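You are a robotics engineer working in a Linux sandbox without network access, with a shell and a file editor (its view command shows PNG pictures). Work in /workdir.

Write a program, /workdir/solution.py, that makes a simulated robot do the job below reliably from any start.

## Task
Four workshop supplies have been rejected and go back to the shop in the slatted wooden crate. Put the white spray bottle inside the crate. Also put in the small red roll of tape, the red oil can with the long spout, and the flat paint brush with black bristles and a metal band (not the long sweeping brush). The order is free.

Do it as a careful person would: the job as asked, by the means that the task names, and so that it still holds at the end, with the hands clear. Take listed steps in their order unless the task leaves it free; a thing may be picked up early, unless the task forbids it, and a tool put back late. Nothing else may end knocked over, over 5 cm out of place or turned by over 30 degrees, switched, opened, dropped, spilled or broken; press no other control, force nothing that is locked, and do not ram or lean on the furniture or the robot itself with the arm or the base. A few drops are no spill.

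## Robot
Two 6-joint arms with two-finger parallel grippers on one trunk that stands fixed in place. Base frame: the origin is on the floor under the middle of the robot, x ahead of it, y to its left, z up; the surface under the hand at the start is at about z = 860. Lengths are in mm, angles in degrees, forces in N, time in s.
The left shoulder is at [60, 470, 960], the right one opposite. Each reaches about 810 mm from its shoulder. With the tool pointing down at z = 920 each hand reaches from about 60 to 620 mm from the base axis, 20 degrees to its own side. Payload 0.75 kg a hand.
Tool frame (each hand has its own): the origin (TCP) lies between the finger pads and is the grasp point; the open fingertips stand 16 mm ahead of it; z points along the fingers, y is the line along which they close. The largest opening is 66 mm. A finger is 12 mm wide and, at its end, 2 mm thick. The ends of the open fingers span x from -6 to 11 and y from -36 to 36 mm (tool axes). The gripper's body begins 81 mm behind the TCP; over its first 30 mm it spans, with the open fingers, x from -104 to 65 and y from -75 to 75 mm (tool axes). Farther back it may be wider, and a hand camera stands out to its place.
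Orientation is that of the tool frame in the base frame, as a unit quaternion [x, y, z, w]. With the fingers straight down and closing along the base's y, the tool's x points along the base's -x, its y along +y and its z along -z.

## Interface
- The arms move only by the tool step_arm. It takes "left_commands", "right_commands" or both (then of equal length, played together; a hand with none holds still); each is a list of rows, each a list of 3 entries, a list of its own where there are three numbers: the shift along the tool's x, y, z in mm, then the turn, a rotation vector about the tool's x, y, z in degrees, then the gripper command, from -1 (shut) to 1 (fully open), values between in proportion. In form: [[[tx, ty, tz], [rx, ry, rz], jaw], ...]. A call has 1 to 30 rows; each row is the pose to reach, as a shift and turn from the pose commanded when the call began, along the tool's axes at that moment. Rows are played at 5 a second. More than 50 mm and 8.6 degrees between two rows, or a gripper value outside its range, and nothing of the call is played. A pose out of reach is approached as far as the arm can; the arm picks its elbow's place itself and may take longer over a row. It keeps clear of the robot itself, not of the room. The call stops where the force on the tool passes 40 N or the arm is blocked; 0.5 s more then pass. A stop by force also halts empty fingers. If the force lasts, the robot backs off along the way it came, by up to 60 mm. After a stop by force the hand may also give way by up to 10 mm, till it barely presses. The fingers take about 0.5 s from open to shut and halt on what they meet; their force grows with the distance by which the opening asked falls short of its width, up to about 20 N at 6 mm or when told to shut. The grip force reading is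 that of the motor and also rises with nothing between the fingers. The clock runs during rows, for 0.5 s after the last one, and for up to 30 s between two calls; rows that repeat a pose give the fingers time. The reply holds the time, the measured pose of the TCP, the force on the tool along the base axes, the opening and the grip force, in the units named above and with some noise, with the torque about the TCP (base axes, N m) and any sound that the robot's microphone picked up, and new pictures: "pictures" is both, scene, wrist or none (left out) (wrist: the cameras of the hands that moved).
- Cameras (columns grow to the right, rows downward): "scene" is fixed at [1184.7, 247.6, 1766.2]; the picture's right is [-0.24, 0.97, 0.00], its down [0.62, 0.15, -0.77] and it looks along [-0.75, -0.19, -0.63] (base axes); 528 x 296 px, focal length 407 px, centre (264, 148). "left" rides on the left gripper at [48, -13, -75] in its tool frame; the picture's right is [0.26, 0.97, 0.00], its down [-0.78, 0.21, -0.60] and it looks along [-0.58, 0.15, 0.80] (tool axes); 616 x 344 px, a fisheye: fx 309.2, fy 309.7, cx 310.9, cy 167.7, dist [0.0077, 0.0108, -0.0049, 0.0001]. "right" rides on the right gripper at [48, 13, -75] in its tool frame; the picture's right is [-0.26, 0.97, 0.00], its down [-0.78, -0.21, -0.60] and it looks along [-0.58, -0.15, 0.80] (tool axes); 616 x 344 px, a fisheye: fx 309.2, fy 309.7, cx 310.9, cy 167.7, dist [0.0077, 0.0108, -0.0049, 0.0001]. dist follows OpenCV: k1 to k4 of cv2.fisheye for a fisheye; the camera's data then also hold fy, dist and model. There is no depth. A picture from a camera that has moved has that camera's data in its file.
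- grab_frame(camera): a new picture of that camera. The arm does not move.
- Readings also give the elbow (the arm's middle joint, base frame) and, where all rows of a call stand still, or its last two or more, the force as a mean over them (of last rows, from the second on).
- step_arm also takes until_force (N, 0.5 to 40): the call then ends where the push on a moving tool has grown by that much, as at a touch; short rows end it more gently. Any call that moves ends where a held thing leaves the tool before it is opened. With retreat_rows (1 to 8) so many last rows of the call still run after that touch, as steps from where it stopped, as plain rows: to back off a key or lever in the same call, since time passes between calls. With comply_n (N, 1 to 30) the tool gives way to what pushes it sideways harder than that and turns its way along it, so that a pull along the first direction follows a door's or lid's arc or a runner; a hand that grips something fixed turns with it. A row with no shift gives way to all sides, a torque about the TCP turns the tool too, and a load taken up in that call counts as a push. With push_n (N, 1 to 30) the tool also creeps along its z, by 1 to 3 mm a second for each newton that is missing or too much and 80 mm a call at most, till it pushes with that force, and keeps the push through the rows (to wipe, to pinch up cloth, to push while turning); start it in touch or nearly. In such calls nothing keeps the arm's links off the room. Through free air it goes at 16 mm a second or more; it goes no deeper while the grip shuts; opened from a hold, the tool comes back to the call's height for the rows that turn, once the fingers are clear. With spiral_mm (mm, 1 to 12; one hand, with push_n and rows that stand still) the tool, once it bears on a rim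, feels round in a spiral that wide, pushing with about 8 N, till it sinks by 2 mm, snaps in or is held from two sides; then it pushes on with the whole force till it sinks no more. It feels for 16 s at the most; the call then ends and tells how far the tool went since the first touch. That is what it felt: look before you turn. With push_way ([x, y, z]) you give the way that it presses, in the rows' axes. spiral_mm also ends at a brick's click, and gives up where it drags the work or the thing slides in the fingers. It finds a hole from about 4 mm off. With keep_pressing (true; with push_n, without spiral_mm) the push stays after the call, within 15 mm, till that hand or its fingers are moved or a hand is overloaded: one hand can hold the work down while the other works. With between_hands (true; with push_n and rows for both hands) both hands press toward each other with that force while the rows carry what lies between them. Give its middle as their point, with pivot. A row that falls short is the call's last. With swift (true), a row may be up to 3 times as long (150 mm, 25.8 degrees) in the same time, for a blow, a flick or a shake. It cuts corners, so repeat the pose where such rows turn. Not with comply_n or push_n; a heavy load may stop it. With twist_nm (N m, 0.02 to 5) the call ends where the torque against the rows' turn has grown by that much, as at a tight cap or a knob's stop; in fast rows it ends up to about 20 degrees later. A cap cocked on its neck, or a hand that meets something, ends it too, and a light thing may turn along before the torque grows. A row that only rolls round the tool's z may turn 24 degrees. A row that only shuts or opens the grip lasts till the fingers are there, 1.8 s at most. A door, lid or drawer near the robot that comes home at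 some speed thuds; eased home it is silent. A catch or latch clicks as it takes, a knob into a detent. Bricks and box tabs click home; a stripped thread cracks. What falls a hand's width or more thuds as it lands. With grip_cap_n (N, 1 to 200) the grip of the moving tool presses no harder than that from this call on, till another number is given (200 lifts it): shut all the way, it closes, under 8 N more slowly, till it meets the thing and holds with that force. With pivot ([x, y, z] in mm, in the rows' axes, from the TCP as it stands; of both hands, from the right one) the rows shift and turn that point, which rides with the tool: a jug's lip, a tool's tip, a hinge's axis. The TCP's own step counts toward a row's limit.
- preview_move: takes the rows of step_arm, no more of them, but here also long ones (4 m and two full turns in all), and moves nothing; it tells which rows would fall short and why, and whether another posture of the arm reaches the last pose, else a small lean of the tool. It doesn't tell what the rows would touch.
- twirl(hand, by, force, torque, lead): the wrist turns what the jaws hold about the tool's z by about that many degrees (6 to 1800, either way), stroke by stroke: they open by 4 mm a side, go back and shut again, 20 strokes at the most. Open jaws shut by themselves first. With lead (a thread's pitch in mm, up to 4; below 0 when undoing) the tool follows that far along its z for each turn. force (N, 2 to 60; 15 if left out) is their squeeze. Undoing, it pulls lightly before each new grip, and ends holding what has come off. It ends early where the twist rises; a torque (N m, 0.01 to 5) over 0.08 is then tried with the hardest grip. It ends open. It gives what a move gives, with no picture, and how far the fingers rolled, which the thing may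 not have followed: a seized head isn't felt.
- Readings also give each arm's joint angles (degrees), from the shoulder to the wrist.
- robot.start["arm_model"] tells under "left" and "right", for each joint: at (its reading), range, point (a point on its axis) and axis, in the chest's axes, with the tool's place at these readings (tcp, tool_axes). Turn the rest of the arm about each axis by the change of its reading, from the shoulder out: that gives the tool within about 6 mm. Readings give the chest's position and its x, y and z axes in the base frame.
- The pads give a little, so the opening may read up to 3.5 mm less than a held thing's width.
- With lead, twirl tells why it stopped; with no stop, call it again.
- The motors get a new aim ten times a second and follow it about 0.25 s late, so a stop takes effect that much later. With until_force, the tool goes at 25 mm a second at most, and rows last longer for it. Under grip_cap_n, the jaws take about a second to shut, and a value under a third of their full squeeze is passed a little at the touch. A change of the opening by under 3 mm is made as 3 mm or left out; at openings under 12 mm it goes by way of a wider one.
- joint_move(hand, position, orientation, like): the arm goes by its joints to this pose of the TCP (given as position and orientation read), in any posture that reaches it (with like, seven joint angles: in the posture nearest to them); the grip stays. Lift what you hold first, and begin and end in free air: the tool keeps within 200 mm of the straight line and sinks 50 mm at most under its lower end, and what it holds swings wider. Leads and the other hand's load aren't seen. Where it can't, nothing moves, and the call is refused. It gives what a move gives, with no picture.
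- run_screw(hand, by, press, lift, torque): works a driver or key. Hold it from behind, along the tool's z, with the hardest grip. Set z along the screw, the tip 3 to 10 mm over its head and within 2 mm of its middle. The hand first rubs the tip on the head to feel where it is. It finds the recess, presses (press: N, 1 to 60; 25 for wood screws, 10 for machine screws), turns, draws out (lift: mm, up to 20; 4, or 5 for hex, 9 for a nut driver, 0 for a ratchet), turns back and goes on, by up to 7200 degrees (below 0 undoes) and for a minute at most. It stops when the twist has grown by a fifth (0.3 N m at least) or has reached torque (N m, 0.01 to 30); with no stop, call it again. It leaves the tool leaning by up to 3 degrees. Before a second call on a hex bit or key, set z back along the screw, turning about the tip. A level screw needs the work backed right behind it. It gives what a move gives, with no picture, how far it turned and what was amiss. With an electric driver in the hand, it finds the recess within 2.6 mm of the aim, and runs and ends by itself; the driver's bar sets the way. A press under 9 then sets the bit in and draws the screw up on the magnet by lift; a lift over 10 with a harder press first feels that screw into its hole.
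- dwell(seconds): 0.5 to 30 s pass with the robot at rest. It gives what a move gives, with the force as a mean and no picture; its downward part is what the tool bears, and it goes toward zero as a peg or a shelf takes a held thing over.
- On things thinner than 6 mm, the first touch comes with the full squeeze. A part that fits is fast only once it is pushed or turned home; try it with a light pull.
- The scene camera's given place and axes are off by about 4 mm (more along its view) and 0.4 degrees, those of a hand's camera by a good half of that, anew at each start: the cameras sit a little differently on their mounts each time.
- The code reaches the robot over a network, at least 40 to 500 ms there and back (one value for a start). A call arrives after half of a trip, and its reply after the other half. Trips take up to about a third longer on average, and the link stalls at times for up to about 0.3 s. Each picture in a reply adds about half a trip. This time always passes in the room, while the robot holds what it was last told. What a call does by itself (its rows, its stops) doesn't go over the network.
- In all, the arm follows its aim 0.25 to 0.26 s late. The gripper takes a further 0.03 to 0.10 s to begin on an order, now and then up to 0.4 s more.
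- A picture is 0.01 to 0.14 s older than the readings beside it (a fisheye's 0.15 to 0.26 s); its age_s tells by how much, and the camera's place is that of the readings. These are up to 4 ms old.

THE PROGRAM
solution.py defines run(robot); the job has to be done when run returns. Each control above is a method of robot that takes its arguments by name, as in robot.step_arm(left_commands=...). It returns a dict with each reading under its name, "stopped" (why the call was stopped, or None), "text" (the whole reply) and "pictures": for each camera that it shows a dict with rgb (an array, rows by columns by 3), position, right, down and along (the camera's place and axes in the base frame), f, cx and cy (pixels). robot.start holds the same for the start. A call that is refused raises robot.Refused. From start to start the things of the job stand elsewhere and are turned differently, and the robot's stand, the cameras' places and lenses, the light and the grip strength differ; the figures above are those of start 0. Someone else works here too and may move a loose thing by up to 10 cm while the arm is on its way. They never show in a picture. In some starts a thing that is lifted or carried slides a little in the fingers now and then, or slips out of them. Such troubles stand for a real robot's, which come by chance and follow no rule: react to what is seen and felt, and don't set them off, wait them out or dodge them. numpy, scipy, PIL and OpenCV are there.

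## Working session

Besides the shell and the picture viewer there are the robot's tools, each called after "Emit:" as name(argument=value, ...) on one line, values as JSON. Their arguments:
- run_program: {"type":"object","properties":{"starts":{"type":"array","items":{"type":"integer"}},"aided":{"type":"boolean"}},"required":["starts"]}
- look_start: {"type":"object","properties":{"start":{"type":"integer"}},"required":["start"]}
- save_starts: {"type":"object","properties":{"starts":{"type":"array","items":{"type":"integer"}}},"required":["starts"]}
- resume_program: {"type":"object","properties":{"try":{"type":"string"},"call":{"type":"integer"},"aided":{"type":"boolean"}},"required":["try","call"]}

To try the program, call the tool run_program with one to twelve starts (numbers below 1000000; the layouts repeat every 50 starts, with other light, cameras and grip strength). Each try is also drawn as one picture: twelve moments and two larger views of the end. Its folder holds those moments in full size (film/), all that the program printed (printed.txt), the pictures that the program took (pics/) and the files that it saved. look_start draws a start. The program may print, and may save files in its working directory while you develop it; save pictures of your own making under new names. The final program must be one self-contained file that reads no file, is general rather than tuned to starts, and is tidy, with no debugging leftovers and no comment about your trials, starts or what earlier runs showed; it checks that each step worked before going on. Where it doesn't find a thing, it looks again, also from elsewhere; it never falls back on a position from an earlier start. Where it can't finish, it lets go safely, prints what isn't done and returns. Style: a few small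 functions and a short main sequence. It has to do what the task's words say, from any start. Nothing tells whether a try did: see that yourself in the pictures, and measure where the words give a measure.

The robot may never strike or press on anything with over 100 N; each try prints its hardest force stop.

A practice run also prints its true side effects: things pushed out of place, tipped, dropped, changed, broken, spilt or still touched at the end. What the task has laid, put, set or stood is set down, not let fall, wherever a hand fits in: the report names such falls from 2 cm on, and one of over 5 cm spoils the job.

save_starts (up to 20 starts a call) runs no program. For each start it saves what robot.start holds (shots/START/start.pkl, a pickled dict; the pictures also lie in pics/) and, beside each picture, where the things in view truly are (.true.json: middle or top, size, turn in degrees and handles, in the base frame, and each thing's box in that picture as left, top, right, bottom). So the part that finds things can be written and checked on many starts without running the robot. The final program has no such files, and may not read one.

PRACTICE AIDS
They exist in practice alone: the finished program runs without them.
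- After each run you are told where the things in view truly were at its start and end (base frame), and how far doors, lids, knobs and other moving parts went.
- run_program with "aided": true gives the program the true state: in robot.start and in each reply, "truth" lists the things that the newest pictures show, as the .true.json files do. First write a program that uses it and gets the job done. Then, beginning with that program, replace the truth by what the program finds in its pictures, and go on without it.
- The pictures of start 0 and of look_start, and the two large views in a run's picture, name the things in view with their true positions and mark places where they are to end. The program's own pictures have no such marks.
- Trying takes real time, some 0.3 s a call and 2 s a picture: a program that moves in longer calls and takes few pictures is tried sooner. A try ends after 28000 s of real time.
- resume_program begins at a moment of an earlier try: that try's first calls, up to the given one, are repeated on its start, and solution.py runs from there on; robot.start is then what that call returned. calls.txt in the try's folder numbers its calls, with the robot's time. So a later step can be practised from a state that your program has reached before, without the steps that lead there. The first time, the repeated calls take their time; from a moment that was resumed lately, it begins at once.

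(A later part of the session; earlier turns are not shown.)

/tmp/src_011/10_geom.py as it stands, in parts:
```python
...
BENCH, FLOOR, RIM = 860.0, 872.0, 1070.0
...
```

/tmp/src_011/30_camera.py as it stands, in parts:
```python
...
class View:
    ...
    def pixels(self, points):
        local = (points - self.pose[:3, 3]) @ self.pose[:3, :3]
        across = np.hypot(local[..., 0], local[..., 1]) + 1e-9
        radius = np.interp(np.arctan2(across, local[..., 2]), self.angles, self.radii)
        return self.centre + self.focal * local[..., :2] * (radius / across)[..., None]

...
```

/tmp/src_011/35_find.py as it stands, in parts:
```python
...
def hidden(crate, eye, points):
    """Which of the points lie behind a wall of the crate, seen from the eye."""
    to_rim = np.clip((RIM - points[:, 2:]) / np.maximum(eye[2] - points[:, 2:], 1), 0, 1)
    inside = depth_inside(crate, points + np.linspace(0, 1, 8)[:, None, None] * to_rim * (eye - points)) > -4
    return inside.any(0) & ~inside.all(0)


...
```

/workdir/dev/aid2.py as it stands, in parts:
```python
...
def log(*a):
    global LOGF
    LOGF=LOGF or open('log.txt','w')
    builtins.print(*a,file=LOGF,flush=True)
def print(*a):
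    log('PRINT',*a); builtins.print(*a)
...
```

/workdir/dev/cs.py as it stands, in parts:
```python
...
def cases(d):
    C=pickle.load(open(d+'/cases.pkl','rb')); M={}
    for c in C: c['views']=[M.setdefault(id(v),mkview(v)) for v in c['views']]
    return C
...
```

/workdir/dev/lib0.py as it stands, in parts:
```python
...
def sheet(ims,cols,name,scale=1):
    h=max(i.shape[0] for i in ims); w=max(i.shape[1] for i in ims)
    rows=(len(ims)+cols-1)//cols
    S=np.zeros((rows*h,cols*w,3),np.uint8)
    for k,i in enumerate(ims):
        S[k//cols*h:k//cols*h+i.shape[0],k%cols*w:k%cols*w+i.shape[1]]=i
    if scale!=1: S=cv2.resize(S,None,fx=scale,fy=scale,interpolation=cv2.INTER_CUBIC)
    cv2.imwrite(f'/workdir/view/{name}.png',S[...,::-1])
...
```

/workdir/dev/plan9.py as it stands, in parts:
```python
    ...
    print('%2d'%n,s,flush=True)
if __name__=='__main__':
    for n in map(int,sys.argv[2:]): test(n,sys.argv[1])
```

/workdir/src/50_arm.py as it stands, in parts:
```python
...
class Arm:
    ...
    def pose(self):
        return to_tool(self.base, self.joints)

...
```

View /workdir/runs/013_start22/film.png

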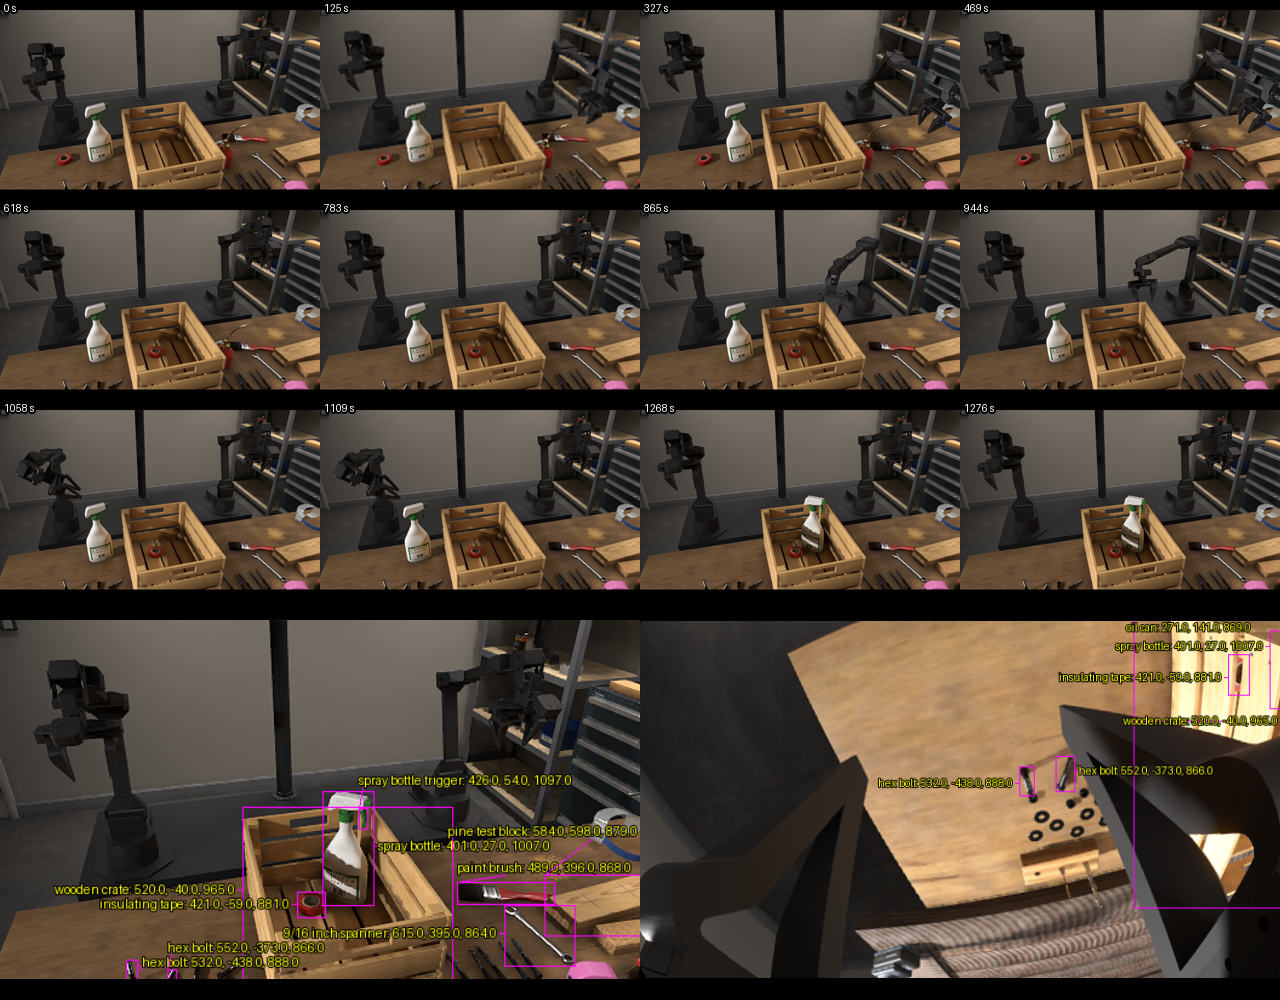

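```bash
cd /workdir && L=$(grep -n 'can is not in the fingers' runs/013_start22/log.txt | head -1 | cut -d: -f1); sed -n "$((L-40)),\$p" runs/013_start22/log.txt | grep -v 'grab_frame' | grep -v 'step_arm.*w 6[56]' | cut -c1-230 | head -70; for f in runs/0*/log.txt; do grep -H -A1 'held thing left' $f | cut -c1-260 | sed 's/(left hand): the held thing left the tool; the commanded pose is now the measured one//; s/(right hand): the held thing left the tool; the commanded pose is now the measured one//'; done
```

```text
F watch oil can [540.9 209.5 860. ] -86 err [ 0.2 -3.8] -1 d [-4.4 -2.4] seen 1 rel 0.18 0.72/45 0.17/37
F watch oil can [539.7 214.2 860. ] -86 err [-1.1  0.9] -1 d [-5.6  2.3] seen 1 rel 0.04 0.93/42 -0.04/93
   #375 step_arm left 5 t 640.9 p [ 552.2  221.3 1011. ] f [ 29.3 -10.1   7.1] w 39.9 0.1  
   #376 step_arm left 2 t 641.9 p [ 550.6  217.1 1006.2] f [ 28.8 -11.2   6.8] w 39.9 0.1  
M at [ 0.9 -0.7  4.1]
   #377 step_arm left 3 t 643.4 p [ 549.9  216.9 1006.3] f [ 26.8 -10.1   5.5] w 8.7 27.1  
T oil can [547.0, 242.0, 954.0] -85.0 1 [860.0, 1048.0]
C [0.1 0.2 0.1] [0.76, 0.76]
gaps [10, 10, 10]
   #379 step_arm left 5 t 648.3 p [ 544.7  220.2 1052.4] f [ 8.2 -2.7 -9. ] w 8.7 27.1  
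T oil can [542.0, 245.0, 1000.0] -84.0 0 [906.0, 1093.0]
M leg [2.  0.7 6. ] [45.8 31.1]
   #380 step_arm left 12 t 651.3 p [ 391.8  303.  1255.9] f [ 7.4 -3.2 -2.3] w 8.7 27.3  
T oil can [390.0, 327.0, 1202.0] -84.0 2 [1107.0, 1298.0]
M leg [-3.  -3.2  6.6] [19.9 29.3]
   #381 step_arm left 20 t 656.4 p [ 359.9  291.8 1129.3] f [ 2.7 -1.6  1.9] w 0.0 21.2 stopped in row 20 (left hand): the held thing left the tool; the commanded pose is now the measured one ['heard: thud']
T oil can [266.0, 153.0, 880.0] 109.0 91 [790.0, 970.0]
   #382 step_arm left 3 t 657.7 p [ 360.1  292.2 1129.3] f [-1.   0.3  0.1] w 27.9 0.1  
T oil can [271.0, 141.0, 869.0] -78.0 91 [770.0, 968.0]
   #383 step_arm left 5 t 658.9 p [ 358.6  293.6 1156.5] f [-15.8   7.6 -13.2] w 27.9 0.0  
gaps [86, 86, 86]
F locate oil can [335.1  47.4 860. ] 99 err [ 61.7 -65.7] 177 d [-210.3 -164.5] seen 0  0.52/8 0.52/7 - -0.19/6 -0.20/89
PRINT Setback: the oil can is not in the fingers
gaps [88, 88, 88]
S left 2.58 [518.1 -46.8 855.1] [ 0.   0.1 -0.2 -1.9  0.1  0.9]
S right 2.81 [516.2 -33.2 854.5] [ 0.   0.3  0.1  2.2 -0.8 -2.6]
CRATE [517.2 -40. ] 0.1 scene [-10.2  -2. ] [0.77, 0.77] cpu 112
F locate spray bottle [ 369.1 -301.1  860. ] -78 err [2.6 0.7] 1 d [-0.7 -0.4] seen 9  0.56/120 0.71/83 0.73/74 0.64/84 0.64/53 0.86/29
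skew [11.6 -0.2]
F locate oil can [323.8 134.5 860. ] -172 err [50.1 21.4] -94 d [-221.5  -77.5] seen 7  0.76/94 0.68/93 0.88/67 0.67/85 0.59/65 0.50/65
F locate paint brush [485.4 399.4 860. ] -111 err [0.3 3.5] 0 d [-0.2 -0. ] seen 10  0.90/65 0.88/65 0.95/59 0.84/65 0.86/62 0.88/59
skew [-2.6  3.5]
F locate roll of tape [418.3 -58.6 872. ] 100 err [0.1 0.7] -36 d [ 0.  -0.5] seen 5  0.84/32 0.89/28 0.87/24 0.89/21 0.50/26 0.32/31
skew [0.5 0.4]
P direct oil can 1 cost 2.39 gaps [20. 26. -5. 21. 24. 30.] strain 1 [ 0.4 44.6 -9.4 -0.1  0.2 -0.2  0.   0. ] spot [504.9 -20.6] 167
P ideal oil can 1 cost 0.53 gaps [22. 27. 30. 34.] strain 1 [ 0.4 45.  -1.1 -0.1  0.2 -0.1  0.   0. ] spot [508.8 -19.3] 162
P turning oil can 0 cost 1.36 gaps [38. 44. -0. 15. 64. 84. 32. inf] strain 0 [  0.6  20.  -30.    0.8   1.    0.4   0.    0. ] spot [311.9 193.9] 69
gaps [15, 15, 15]
F watch oil can [341.8 154.8 860. ] -151 err [68.2 41.8] -74 d [18.1 20.4] seen 1 rel 0.80 0.61/77 -
F watch oil can [358.6 155.7 860. ] 3 err [84.9 42.7] 81 d [34.8 21.2] seen 1 rel 0.10 0.75/56 -
gaps [-8, -8, -8]
F locate oil can [323.4 136.1 860. ] -178 err [49.8 23.1] -100 d [-35.1 -19.6] seen 3  0.79/95 0.93/58 0.67/30 - -0.20/21
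PRINT Setback: the oil can has been moved
P direct oil can 2 cost 2.47 gaps [14. 48. -4. 15. 27. 33.] strain 1 [ 0.7 45.   0.  -0.1  0.2 -0.3  0.   0. ] spot [505.2 -19.8] 143
P ideal oil can 1 cost 0.53 gaps [22. 27. 30. 34.] strain 1 [ 0.4 45.  -1.1 -0.1  0.2 -0.1  0.   0. ] spot [508.8 -19.3] 162
P turning oil can 0 cost 0.97 gaps [37. 63.  3. 19. 50. 76. 33. inf] strain 0 [  0.2  19.8 -30.    1.    1.    0.9   0.    0. ] spot [322.6 195.8] 153
gaps [19, 19, 19]
F watch oil can [317.5 121.3 860. ] 77 err [43.9  8.2] 155 d [ -5.9 -14.9] seen 1 rel 0.76 0.61/79 0.10/2
F watch oil can [360.6 151.9 860. ] -9 err [86.9 38.8] 69 d [37.1 15.7] seen 1 rel 0.08 0.68/58 -
gaps [-14, -14, -14]
F locate oil can [323.6 136.1 860. ] -179 err [49.9 23.1] -101 d [-37.  -15.7] seen 3  0.79/95 0.92/59 0.68/25 - -0.20/20
PRINT Setback: the oil can has been moved
P direct oil can 2 cost 2.42 gaps [15. 49. -3. 15. 25. 32.] strain 1 [ 0.9 45.   0.  -0.1  0.2 -0.3  0.   0. ] spot [503.7 -20.5] 143
gaps [15, 15, 15]
F watch oil can [354.9 164.8 860. ] 4 err [81.2 51.8] 82 d [31.3 28.7] seen 1 rel 0.06 0.77/63 0.00/4
gaps [42, 42, 42]
F locate oil can [322.6 135.3 860. ] -179 err [49.  22.2] -101 d [-32.3 -29.5] seen 3  0.79/95 0.91/61 0.69/26 - -0.03/24
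PRINT Setback: the oil can has been moved
P direct oil can 1 cost 2.42 gaps [22. 27. -6. 22. 28. 33.] strain 1 [ 0.8 44.8 -1.6 -0.1  0.2 -0.2  0.   0. ] spot [507.5 -20. ] 162
gaps [15, 18, 22]
F watch oil can [357.6 163.9 860. ] 15 err [83.9 50.8] 93 d [34.9 28.6] seen 1 rel 0.19 0.81/66 0.48/4
gaps [23, 23, 23]
F locate oil can [323.6 135.3 860. ] -180 err [50.  22.3] -102 d [-33.9 -28.6] seen 3  0.79/95 0.93/59 0.67/27 - -0.01/21
PRINT Setback: the oil can has been moved
P direct oil can 1 cost 2.41 gaps [22. 27. -6. 22. 28. 33.] strain 1 [ 0.8 44.9 -2.4 -0.1  0.2 -0.1  0.   0. ] spot [507.3 -19.7] 163
gaps [22, 22, 22]
F watch oil can [356.2 165.4 860. ] 14 err [82.5 52.4] 92 d [32.6 30.1] seen 1 rel 0.15 0.79/69 0.63/6
gaps [36, 36, 36]
F locate oil can [322.  136.2 860. ] -177 err [48.4 23.2] -100 d [-34.1 -29.3] seen 3  0.80/95 0.92/59 0.67/24 0.00/26 -
PRINT Setback: the oil can has been moved
runs/005_start0/log.txt:   #114 step_arm left 5 t 141.1 p [514.4 -32.4 996.6] f [ 12.3 -14.    6.1] w 58.5 0.2 stopped in row 3  
runs/005_start0/log.txt-   #115 joint_move left 0 t 142.0 p [514.2 -32.2 988.7] f [-6.7  7.4 -0.7] w 58.5 0.2  
runs/007_start4/log.txt:   #97 step_arm right 5 t 180.4 p [ 396.3 -335.2 1153.9] f [1.1 0.9 3.7] w 0.0 19.7 stopped in row 5  
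runs/007_start4/log.txt:MISHAP stopped in row 5 
runs/007_start4/log.txt-   #98 dwell right 0 t 182.1 p [ 396.4 -335.2 1153.7] f [2.6 1.5 4.5] w 0.0 19.7  
--
runs/007_start4/log.txt:   #109 step_arm right 5 t 200.3 p [ 392.  -339.  1151.9] f [2.5 2.  3.6] w 0.0 21.1 stopped in row 5  
runs/007_start4/log.txt:MISHAP stopped in row 5 
runs/007_start4/log.txt-   #110 dwell right 0 t 201.9 p [ 392.  -339.1 1151.6] f [2.1 0.2 4.1] w 0.0 21.2  
runs/010_start11/log.txt:   #83 step_arm left 5 t 125.0 p [323.8 426.  915.8] f [-1.4  0.2  0.3] w 0.0 20.2 stopped in row 5  
runs/010_start11/log.txt:STOP stopped in row 5 
runs/010_start11/log.txt-   #84 step_arm left 3 t 126.4 p [323.8 426.1 915.8] f [-1.6 -0.4 -0.5] w 41.8 0.2  
--
runs/010_start11/log.txt:   #316 step_arm left 6 t 495.3 p [ 426.2  237.5 1017.5] f [ 1.   2.4 -1. ] w 0.0 20.4 stopped in row 6  
runs/010_start11/log.txt-T oil can [455.0, 232.0, 953.0] 179.0 0 [860.0, 1046.0]
runs/010_start11/log.txt:STOP stopped in row 6 
runs/010_start11/log.txt-   #317 step_arm left 3 t 496.9 p [ 425.6  236.9 1017.3] f [-3.9  2.1 -2.1] w 58.8 0.1  
runs/011_start12/log.txt:   #189 step_arm left 20 t 395.9 p [ 481.1  295.8 1228.2] f [ 6.7 -1.7  8.9] w 0.0 25.5 stopped in row 11  ['heard: thud']
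runs/011_start12/log.txt-T oil can [538.0, 228.0, 952.0] -167.0 36 [844.0, 1061.0]
runs/011_start12/log.txt:STOP stopped in row 11 
runs/011_start12/log.txt-   #190 step_arm left 3 t 397.8 p [ 481.6  296.3 1227.5] f [-0.1 -1.7 -0.3] w 58.9 0.1  
runs/013_start12/log.txt:   #226 step_arm right 19 t 474.7 p [ 317.9 -149.9 1427.2] f [3.2 2.3 8.2] w 0.0 24.6 stopped in row 19  ['heard: thud']
runs/013_start12/log.txt-T spray bottle [356.0, -415.0, 887.0] -179.0 91 [857.0, 918.0]
runs/013_start22/log.txt:   #381 step_arm left 20 t 656.4 p [ 359.9  291.8 1129.3] f [ 2.7 -1.6  1.9] w 0.0 21.2 stopped in row 20  ['heard: thud']
runs/013_start22/log.txt-T oil can [266.0, 153.0, 880.0] 109.0 91 [790.0, 970.0]
--
runs/013_start22/log.txt:   #620 step_arm right 5 t 1071.3 p [ 368.4 -305.  1144.8] f [2.9 0.2 1.8] w 0.0 18.9 stopped in row 5  
runs/013_start22/log.txt-T spray bottle [365.0, -305.0, 995.0] -79.0 0 [860.0, 1130.0]
```

```bash
cd /workdir && cat dev/replay.py dev/cs.py dev/t3.py; du -sh runs; df -h /workdir /tmp | head; free -m
```

```text
"""replay.py RUN... : replays the logged calls through the run's own program and saves every finder case"""
import sys,os,pickle,copy,numpy as np
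for d in sys.argv[1:]:
    d=os.path.abspath(d)
    if os.path.exists(d+'/cases.pkl'): continue
    src=[f for f in (d+'/solution.py',d+'/sol.py') if os.path.exists(f)][0]
    G={}; exec(compile(open(src).read(),src,'exec'),G); start,L=pickle.load(open(d+'/log.pkl','rb'))
    class Fake:
        Refused=type('Refused',(Exception,),{}); i=0
        def __getattr__(s,name):
            def call(**kw):
                n,k,r=L[s.i]; assert n==name,(s.i,n,name); s.i+=1; return r
            return call
    f=Fake(); f.start=start; cases=[]; V={}
    def pack(v):
        return V.setdefault((id(v),v.pose.tobytes()),dict(rgb=v.rgb,pose=v.pose.copy(),focal=v.focal,centre=v.centre,angles=v.angles,radii=v.radii,clear=v.clear,cam=v.arm.side if v.arm else 'scene',_v=v))
    def found(job,tag,thing,views,pose):
        T=job.robot.T; tr={n:job.crate@G['inv'](G['true_crate'](T))@G['true_pose'](T,n) for n,(k,_) in G['NAMES'].items() if k in T}
        cases.append(dict(tag=tag,name=thing.name,views=[pack(v) for v in views],believed=thing.pose,found=pose,true=tr,tilt={n:T[k].get('tilt',0) for n,(k,_) in G['NAMES'].items() if k in T},crate=job.crate,call=f.i))
    G['dev_found']=found; G['log']=lambda *a:None; G['print']=lambda *a:None
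    try: G['real_run'](G['Spy'](f))
    except Exception as e: print(d,'replay ended',repr(e))
    for v in V.values(): v.pop('_v')
    pickle.dump(cases,open(d+'/cases.pkl','wb')); print(d,len(cases))
from vis0 import *
def mkview(d):
    v=View.__new__(View); v.__dict__.update(d); v.arm=None if d['cam']=='scene' else True; return v
def cases(d):
    C=pickle.load(open(d+'/cases.pkl','rb')); M={}
    for c in C: c['views']=[M.setdefault(id(v),mkview(v)) for v in c['views']]
    return C
TH={t.name:t for t in make_things()}
def crop(F,v,P,size=200,line=True):
    c,r,k=F.drawn(v,P)
    if len(r)<20: return None
    h=max(np.ptp(r),np.ptp(k))/2+8; m=np.array([k.min()+k.max(),r.min()+r.max()])/2; s=size/2/h
    A=np.array([[s,0,size/2-s*m[0]],[0,s,size/2-s*m[1]]]); im=cv2.warpAffine(v.rgb,A,(size,size),flags=cv2.INTER_CUBIC)
    L=np.zeros(v.rgb.shape[:2],np.uint8); L[r,k]=c+1; L=cv2.warpAffine(L,A,(size,size),flags=cv2.INTER_NEAREST)
    if line: im[cv2.morphologyEx(L,cv2.MORPH_GRADIENT,np.ones((2,2)))>0]=(0,255,255)
    f,a=F.agreement(v,P); cv2.putText(im,'%.2f/%d'%(f/max(a,1),a/100),(2,12),0,.45,(255,255,0),1); return im
from cs import *
ims=[]
def top(views,crate,true,T,lab):
    t0=time.time(); X=find_clutter(views,crate,[moved(P,TH[n].solid) for n,P in true.items()]); print(lab,len(X),'%.1fs'%(time.time()-t0))
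    im=np.full((300,750,3),255,np.uint8); f=lambda p:(int((750-p[1])/2),int((720-p[0])/2))
    for n,P in true.items():
        for p in moved(P,TH[n].solid): cv2.circle(im,f(p),0,(0,180,0))
    for p in X[np.argsort(X[:,2])]: cv2.circle(im,f(p),1,(0,0,255) if p[2]<870 else (255,160,0) if p[2]<890 else (255,0,0),-1)
    for t in T:
        if t['name'] not in [v[0] for v in NAMES.values()]: cv2.circle(im,f(t['centre']),7 if t.get('foot_top_z',(0,0))[1]>900 else 4,(0,0,0))
    cv2.polylines(im,[np.array([f(p) for p in moved(crate,np.array([(200,150,0),(200,-150,0),(-200,-150,0),(-200,150,0)]))])],True,(120,80,0)); cv2.putText(im,lab,(2,20),0,.5,(0,0,0)); ims.append(im)
import json
def allT(n): return [t for cam in ('scene','left','right') for t in json.load(open('/workdir/shots/%d/pics/000_%s.true.json'%(n,cam)))['things']]
for d in runs('009'):
    R=Run(d).cal(); V=R.tour('left')+R.tour('right'); T=V[-1].T; top(V,true_crate(T),{n:true_pose(T,n) for n in NAMES},allT(R.n),str(R.n))
for d in runs('010'):
    c=cases(d)[0]; n=int(d.split('start')[-1]); top(c['views'],c['crate'],c['true'],allT(n),str(n))
sheet(ims,2,'a')
b=shift(*SHOULDERS['left']); exec(open('../src/60_job.py').read().split('def tour')[0])
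finger = FINGER_BALLS + (0, 33, 0, 0); hand = np.r_[finger, finger * (1, -1, 1, 1), HAND_BALLS]
print(np.array([[(moved(to_tool(b,np.linspace(a,c,20)),hand[:,:3])[...,2]-hand[:,3]).min() for a in VIEWPOINTS] for c in VIEWPOINTS]).min())
3.0G	runs
Filesystem      Size  Used Avail Use% Mounted on
/dev/vda        252G  4.9G   77G   7% /
/dev/vda        252G  4.9G   77G   7% /
               total        used        free      shared  buff/cache   available
Mem:            3984         339        3611          13         262        3645
Swap:              0           0           0
```

```bash
cd /workdir && export OMP_NUM_THREADS=1; (python dev/replay.py runs/013_start22 runs/013_start0 runs/013_start5 > /tmp/r1.txt 2>&1 &); python dev/replay.py runs/013_start12 runs/013_start26 runs/013_start34; sleep 20; cat /tmp/r1.txt; cat dev/lib0.py
```

```text
/workdir/runs/013_start12 35
/workdir/runs/013_start26 19
/workdir/runs/013_start34 22
import pickle, json, numpy as np, cv2
def load(n):
    return pickle.load(open(f'/workdir/shots/{n}/start.pkl','rb'))
def truth(n):
    T={}
    for c in ('scene','left','right'):
        for t in json.load(open(f'/workdir/shots/{n}/pics/000_{c}.true.json'))['things']:
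            T.setdefault(t['name'],t)
    return T
def sheet(ims,cols,name,scale=1):
    h=max(i.shape[0] for i in ims); w=max(i.shape[1] for i in ims)
    rows=(len(ims)+cols-1)//cols
    S=np.zeros((rows*h,cols*w,3),np.uint8)
    for k,i in enumerate(ims):
        S[k//cols*h:k//cols*h+i.shape[0],k%cols*w:k%cols*w+i.shape[1]]=i
    if scale!=1: S=cv2.resize(S,None,fx=scale,fy=scale,interpolation=cv2.INTER_CUBIC)
    cv2.imwrite(f'/workdir/view/{name}.png',S[...,::-1])
from scipy.spatial.transform import Rotation as Rot
np.set_printoptions(precision=1, suppress=True, linewidth=200)
def axes(p): return np.array([p['right'],p['down'],p['along']],float)
def proj(p,X):
    c=(np.asarray(X,float)-p['position'])@axes(p).T
    if 'dist' in p:
        r=np.hypot(c[...,0],c[...,1]); th=np.arctan2(r,c[...,2]); k=p['dist']
        td=th*(1+k[0]*th**2+k[1]*th**4+k[2]*th**6+k[3]*th**8); s=td/np.maximum(r,1e-9)
        return np.stack([p['cx']+p['f']*s*c[...,0],p['cy']+p['fy']*s*c[...,1]],-1)
    return np.stack([p['cx']+p['f']*c[...,0]/c[...,2],p['cy']+p['f']*c[...,1]/c[...,2]],-1)
def rays(p,uv):
    uv=np.asarray(uv,float)
    x=(uv[...,0]-p['cx'])/p['f']; y=(uv[...,1]-p['cy'])/p.get('fy',p['f'])
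    if 'dist' in p:
        td=np.hypot(x,y); th=td.copy(); k=p['dist']
        for _ in range(6): th=td/(1+k[0]*th**2+k[1]*th**4+k[2]*th**6+k[3]*th**8)
        s=np.sin(th)/np.maximum(td,1e-9); d=np.stack([x*s,y*s,np.cos(th)],-1)
    else:
        d=np.stack([x,y,np.ones_like(x)],-1); d/=np.linalg.norm(d,axis=-1,keepdims=True)
    return d@axes(p)
def onz(p,uv,z):
    d=rays(p,uv); return p['position']+d*((z-p['position'][2])/d[...,2])[...,None]
def rz(a): return Rot.from_euler('z',a,degrees=True).as_matrix()
def box_edges(t,n=30):
    c=np.array(t['centre']); s=np.array(t['size'])/2; E=[]
    for a in range(3):
        for i in (-1,1):
            for j in (-1,1):
                v=np.zeros((n,3)); v[:,a]=np.linspace(-1,1,n); v[:,(a+1)%3]=i; v[:,(a+2)%3]=j
                E.append(c+(v*s)@rz(t['yaw']).T)
    return E
def draw(im,p,E,col=(0,255,0),sc=1):
    for e in E:
        ok=((e-p['position'])@p['along'])>0
        u=proj(p,e[ok])
        if len(u)>1: cv2.polylines(im,[np.int32((u*sc+(sc-1)/2)*16)],False,col,1,cv2.LINE_AA,4)
def ortho(p,z,x0,x1,y0,y1,res=1.0):
    X,Y=np.meshgrid(np.arange(x1,x0,-res),np.arange(y1,y0,-res),indexing='ij')
    u=proj(p,np.stack([X,Y,np.full_like(X,z,dtype=float)],-1)).astype(np.float32)
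    return cv2.remap(p['rgb'],u[...,0],u[...,1],cv2.INTER_CUBIC)
def plane_view(p,o,a,b,ra,rb,res=.4,grid=10):
    A,B=np.meshgrid(np.arange(ra[0],ra[1],res),np.arange(rb[1],rb[0],-res))
    X=np.array(o)+A[...,None]*np.array(a)+B[...,None]*np.array(b)
    u=proj(p,X).astype(np.float32)
    im=cv2.remap(p['rgb'],u[...,0],u[...,1],cv2.INTER_CUBIC)
    im=(255*(im/255.)**.7).astype(np.uint8); ov=im.copy()
    for v in range(-400,401,grid):
        c=(0,255,255) if v%50==0 else (120,160,255)
        x=int((v-ra[0])/res); y=int((rb[1]-v)/res)
        cv2.line(ov,(x,0),(x,9999),c); cv2.line(ov,(0,y),(9999,y),c)
    im=cv2.addWeighted(im,.72,ov,.28,0)
    for v in range(-400,401,50):
        cv2.putText(im,str(v),(int((v-ra[0])/res)-8,12),0,.45,(255,255,0),1); cv2.putText(im,str(v),(0,int((rb[1]-v)/res)+4),0,.45,(255,255,0),1)
    return im
```

```bash
cd /workdir && cat /tmp/r1.txt; cat > dev/o1.py <<'E'
from cs import *
d=sys.argv[1]; C=cases(d); c=[c for c in C if c['tag']=='locate' and len(c['views'])>10][int(sys.argv[2])]
V=c['views'][:-1]
def ortho(v,z,res=2):
    X,Y=np.meshgrid(np.arange(750,100,-res),np.arange(800,-800,-res),indexing='ij'); P=np.stack([X,Y,np.full(X.shape,z)],-1).astype(float)
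    u=v.pixels(P).astype(np.float32); ok=cv2.remap(v.clear,u[...,0],u[...,1],cv2.INTER_NEAREST)*~hidden(c['crate'],v.pose[:3,3],P.reshape(-1,3)).reshape(X.shape)
    return cv2.remap(v.rgb,u[...,0],u[...,1],cv2.INTER_LINEAR),ok
O=[ortho(v,860) for v in V]
A=np.array([np.where(ok[...,None]>0,im,np.nan) for im,ok in O],np.float32)
med=np.nan_to_num(np.nanmedian(A,0)).astype(np.uint8); cnt=np.sum([ok for _,ok in O],0)
sheet([med,cv2.applyColorMap(np.uint8(cnt*25).clip(0,255),cv2.COLORMAP_TURBO)[...,::-1]],1,'a',1.6)
sheet([v.rgb for v in V[:11]],3,'b',.85)
E
cd dev; OMP_NUM_THREADS=1 python o1.py ../runs/013_start22 0 2>/dev/null
```

```text
(no output)
```

View /workdir/view/a.png

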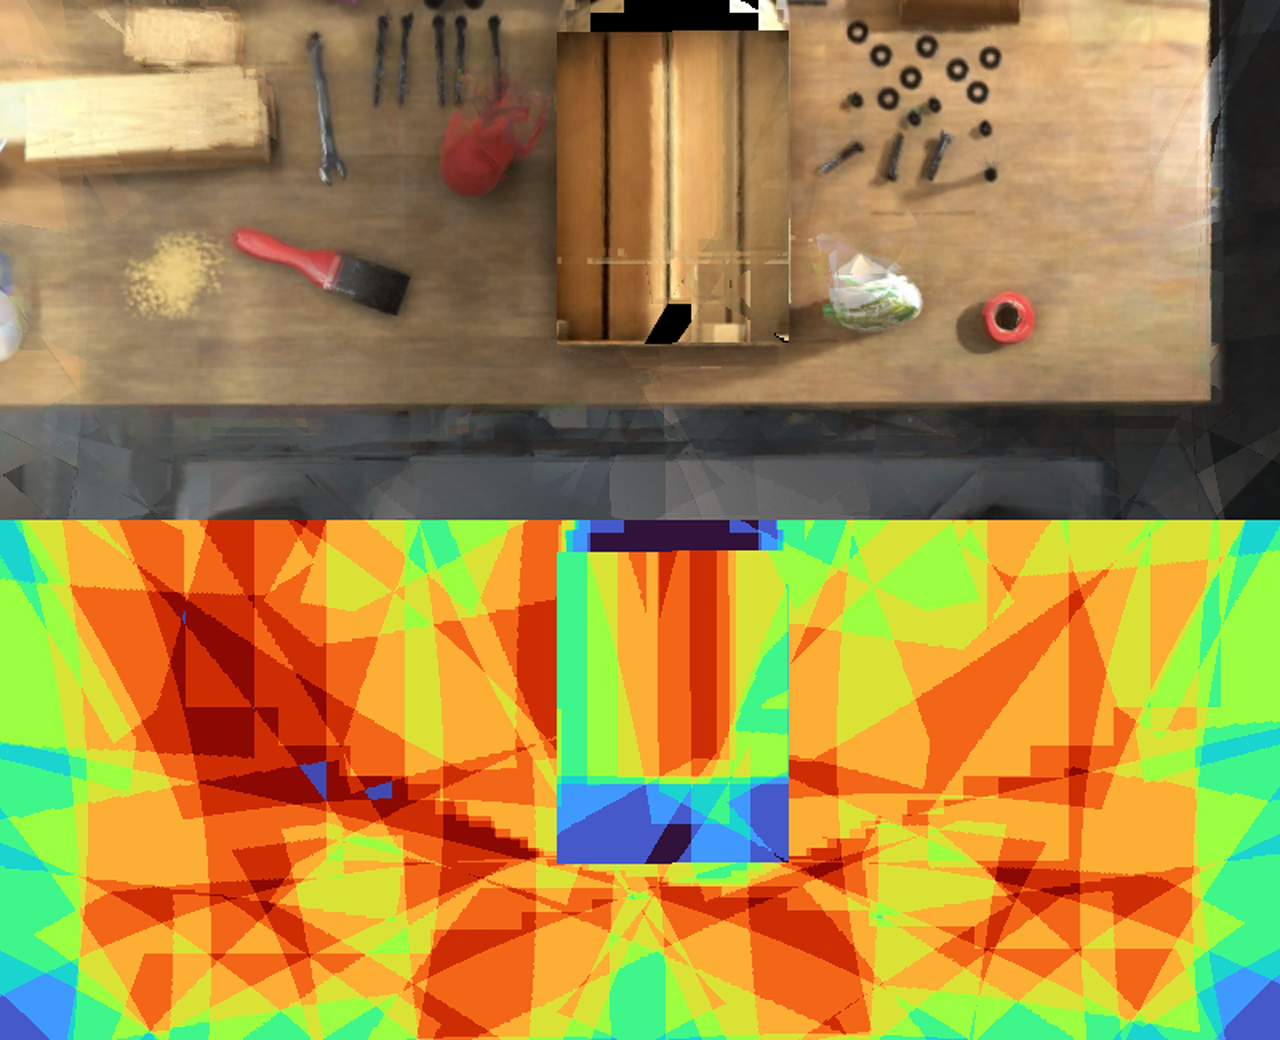

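View /workdir/view/b.png

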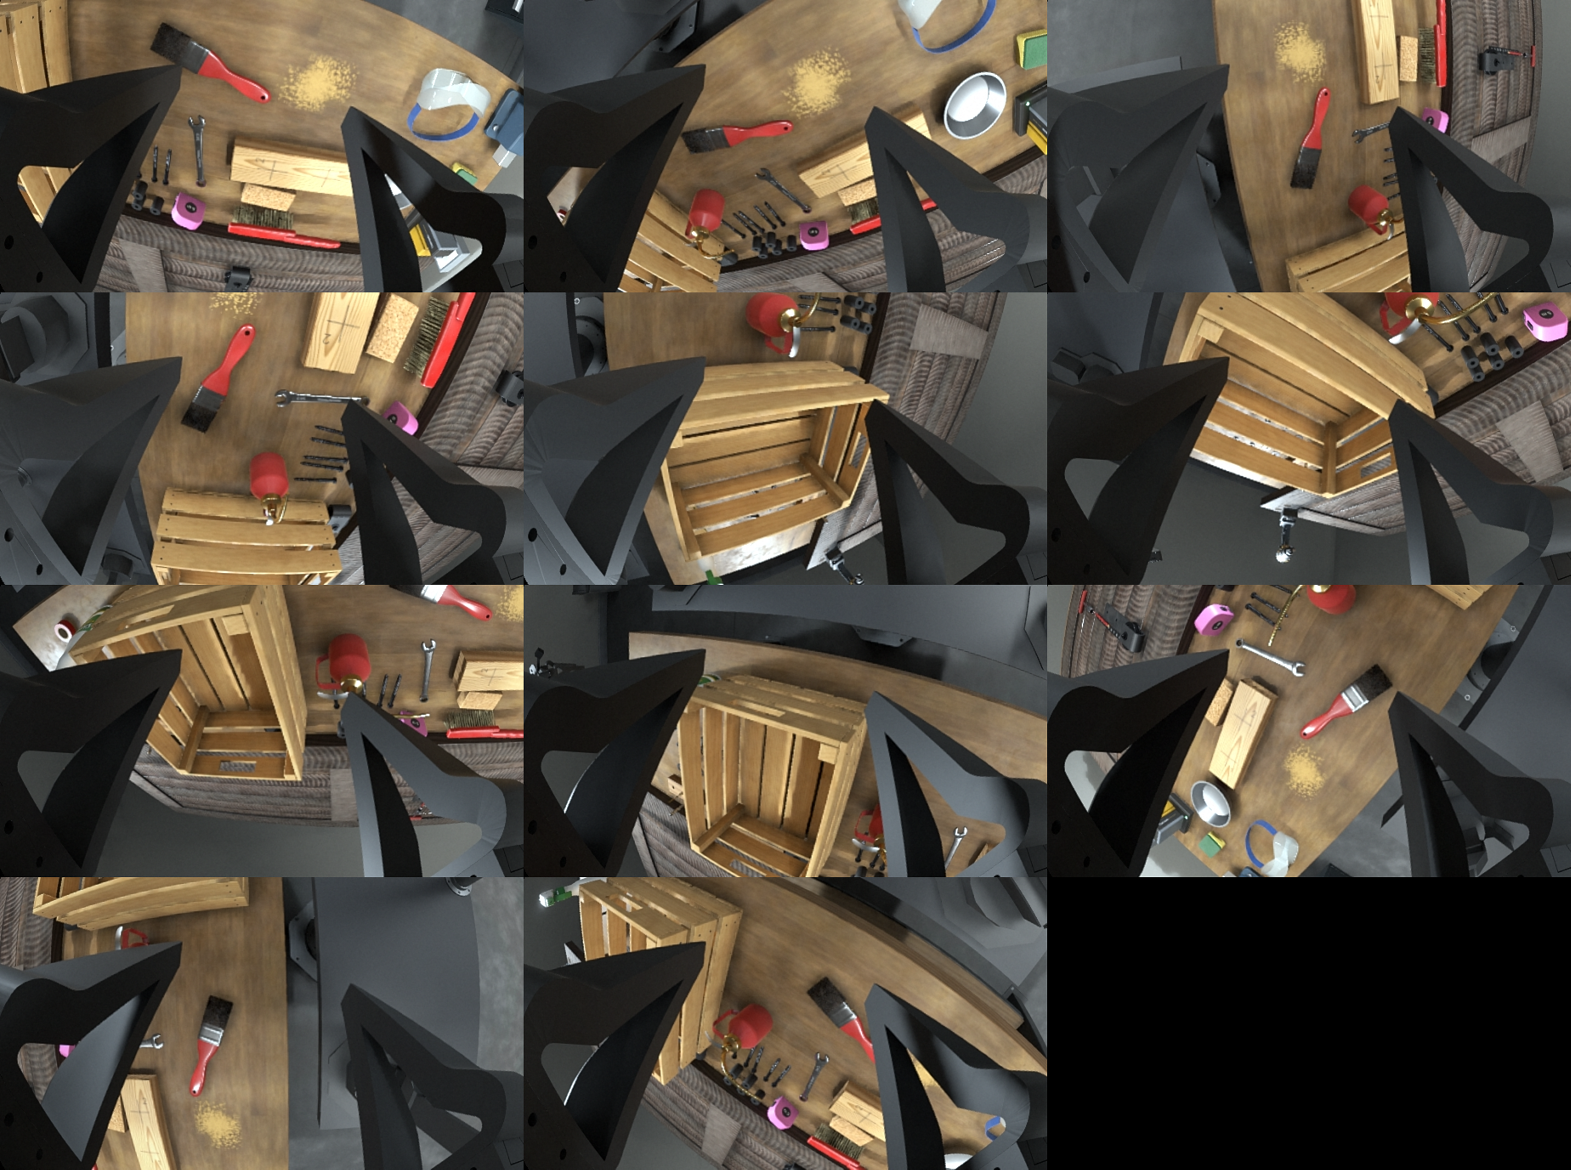

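```bash
cd /workdir && cat > dev/o2.py <<'E'
from cs import *
def relief(views,crate,step=2.5,hs=np.arange(-3,80,4.)):
    grid=np.moveaxis(np.mgrid[180:740:4*step,-800:800:4*step],0,-1); size=(4*grid.shape[1],4*grid.shape[0])
    greys=[cv2.GaussianBlur(np.log(v.rgb.mean(-1,dtype=np.float32)+12),(0,0),.7) for v in views]
    blur=lambda a,s=2.5: cv2.GaussianBlur(a,(0,0),s)
    S=[]
    for h in hs:
        P=np.dstack([grid,np.full(grid.shape[:2],BENCH+h)]); total=sq=n=0
        for v,g in zip(views,greys):
            u=cv2.resize(v.pixels(P).astype(np.float32),size)
            ok=cv2.remap(cv2.erode(v.clear,np.ones((9,9)),borderValue=0),u,None,cv2.INTER_NEAREST)*cv2.resize(np.float32(~hidden(crate,v.pose[:3,3],P.reshape(-1,3))).reshape(grid.shape[:2]),size,interpolation=cv2.INTER_NEAREST)
            im=cv2.remap(g,u,None,cv2.INTER_LINEAR); im=im-blur(im,2); im=ok*im/np.sqrt(blur(im*im)+EPS**2)
            total=total+im; sq=sq+im*im; n=n+ok
        S.append(blur(total*total-sq,2)/(blur(n*n-n,2)+3))
    return np.array(S),hs
EPS=.02
if __name__=='__main__':
  ims=[]
  for d in sys.argv[1:]:
    C=cases('../runs/'+d); c=C[0]; t0=time.time(); S,hs=relief(c['views'][:-1],c['crate']); print(time.time()-t0)
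    best=S.max(0); H=hs[S.argmax(0)]; low=S[:3].max(0)
    im=cv2.applyColorMap(np.uint8((H+8)*3),cv2.COLORMAP_TURBO)[...,::-1]*(best>.25)[...,None]
    ims+= [im[::-1,::-1],np.repeat(np.uint8(np.clip(best,0,1)*255)[::-1,::-1,None],3,2)]
  sheet(ims,2,'a',1.2)
E
cd dev; cat /tmp/r1.txt; OMP_NUM_THREADS=1 python o2.py 013_start22 013_start12 013_start26 013_start34
```

```text
3.7372751235961914
2.934704303741455
3.0189480781555176
2.952714681625366
```

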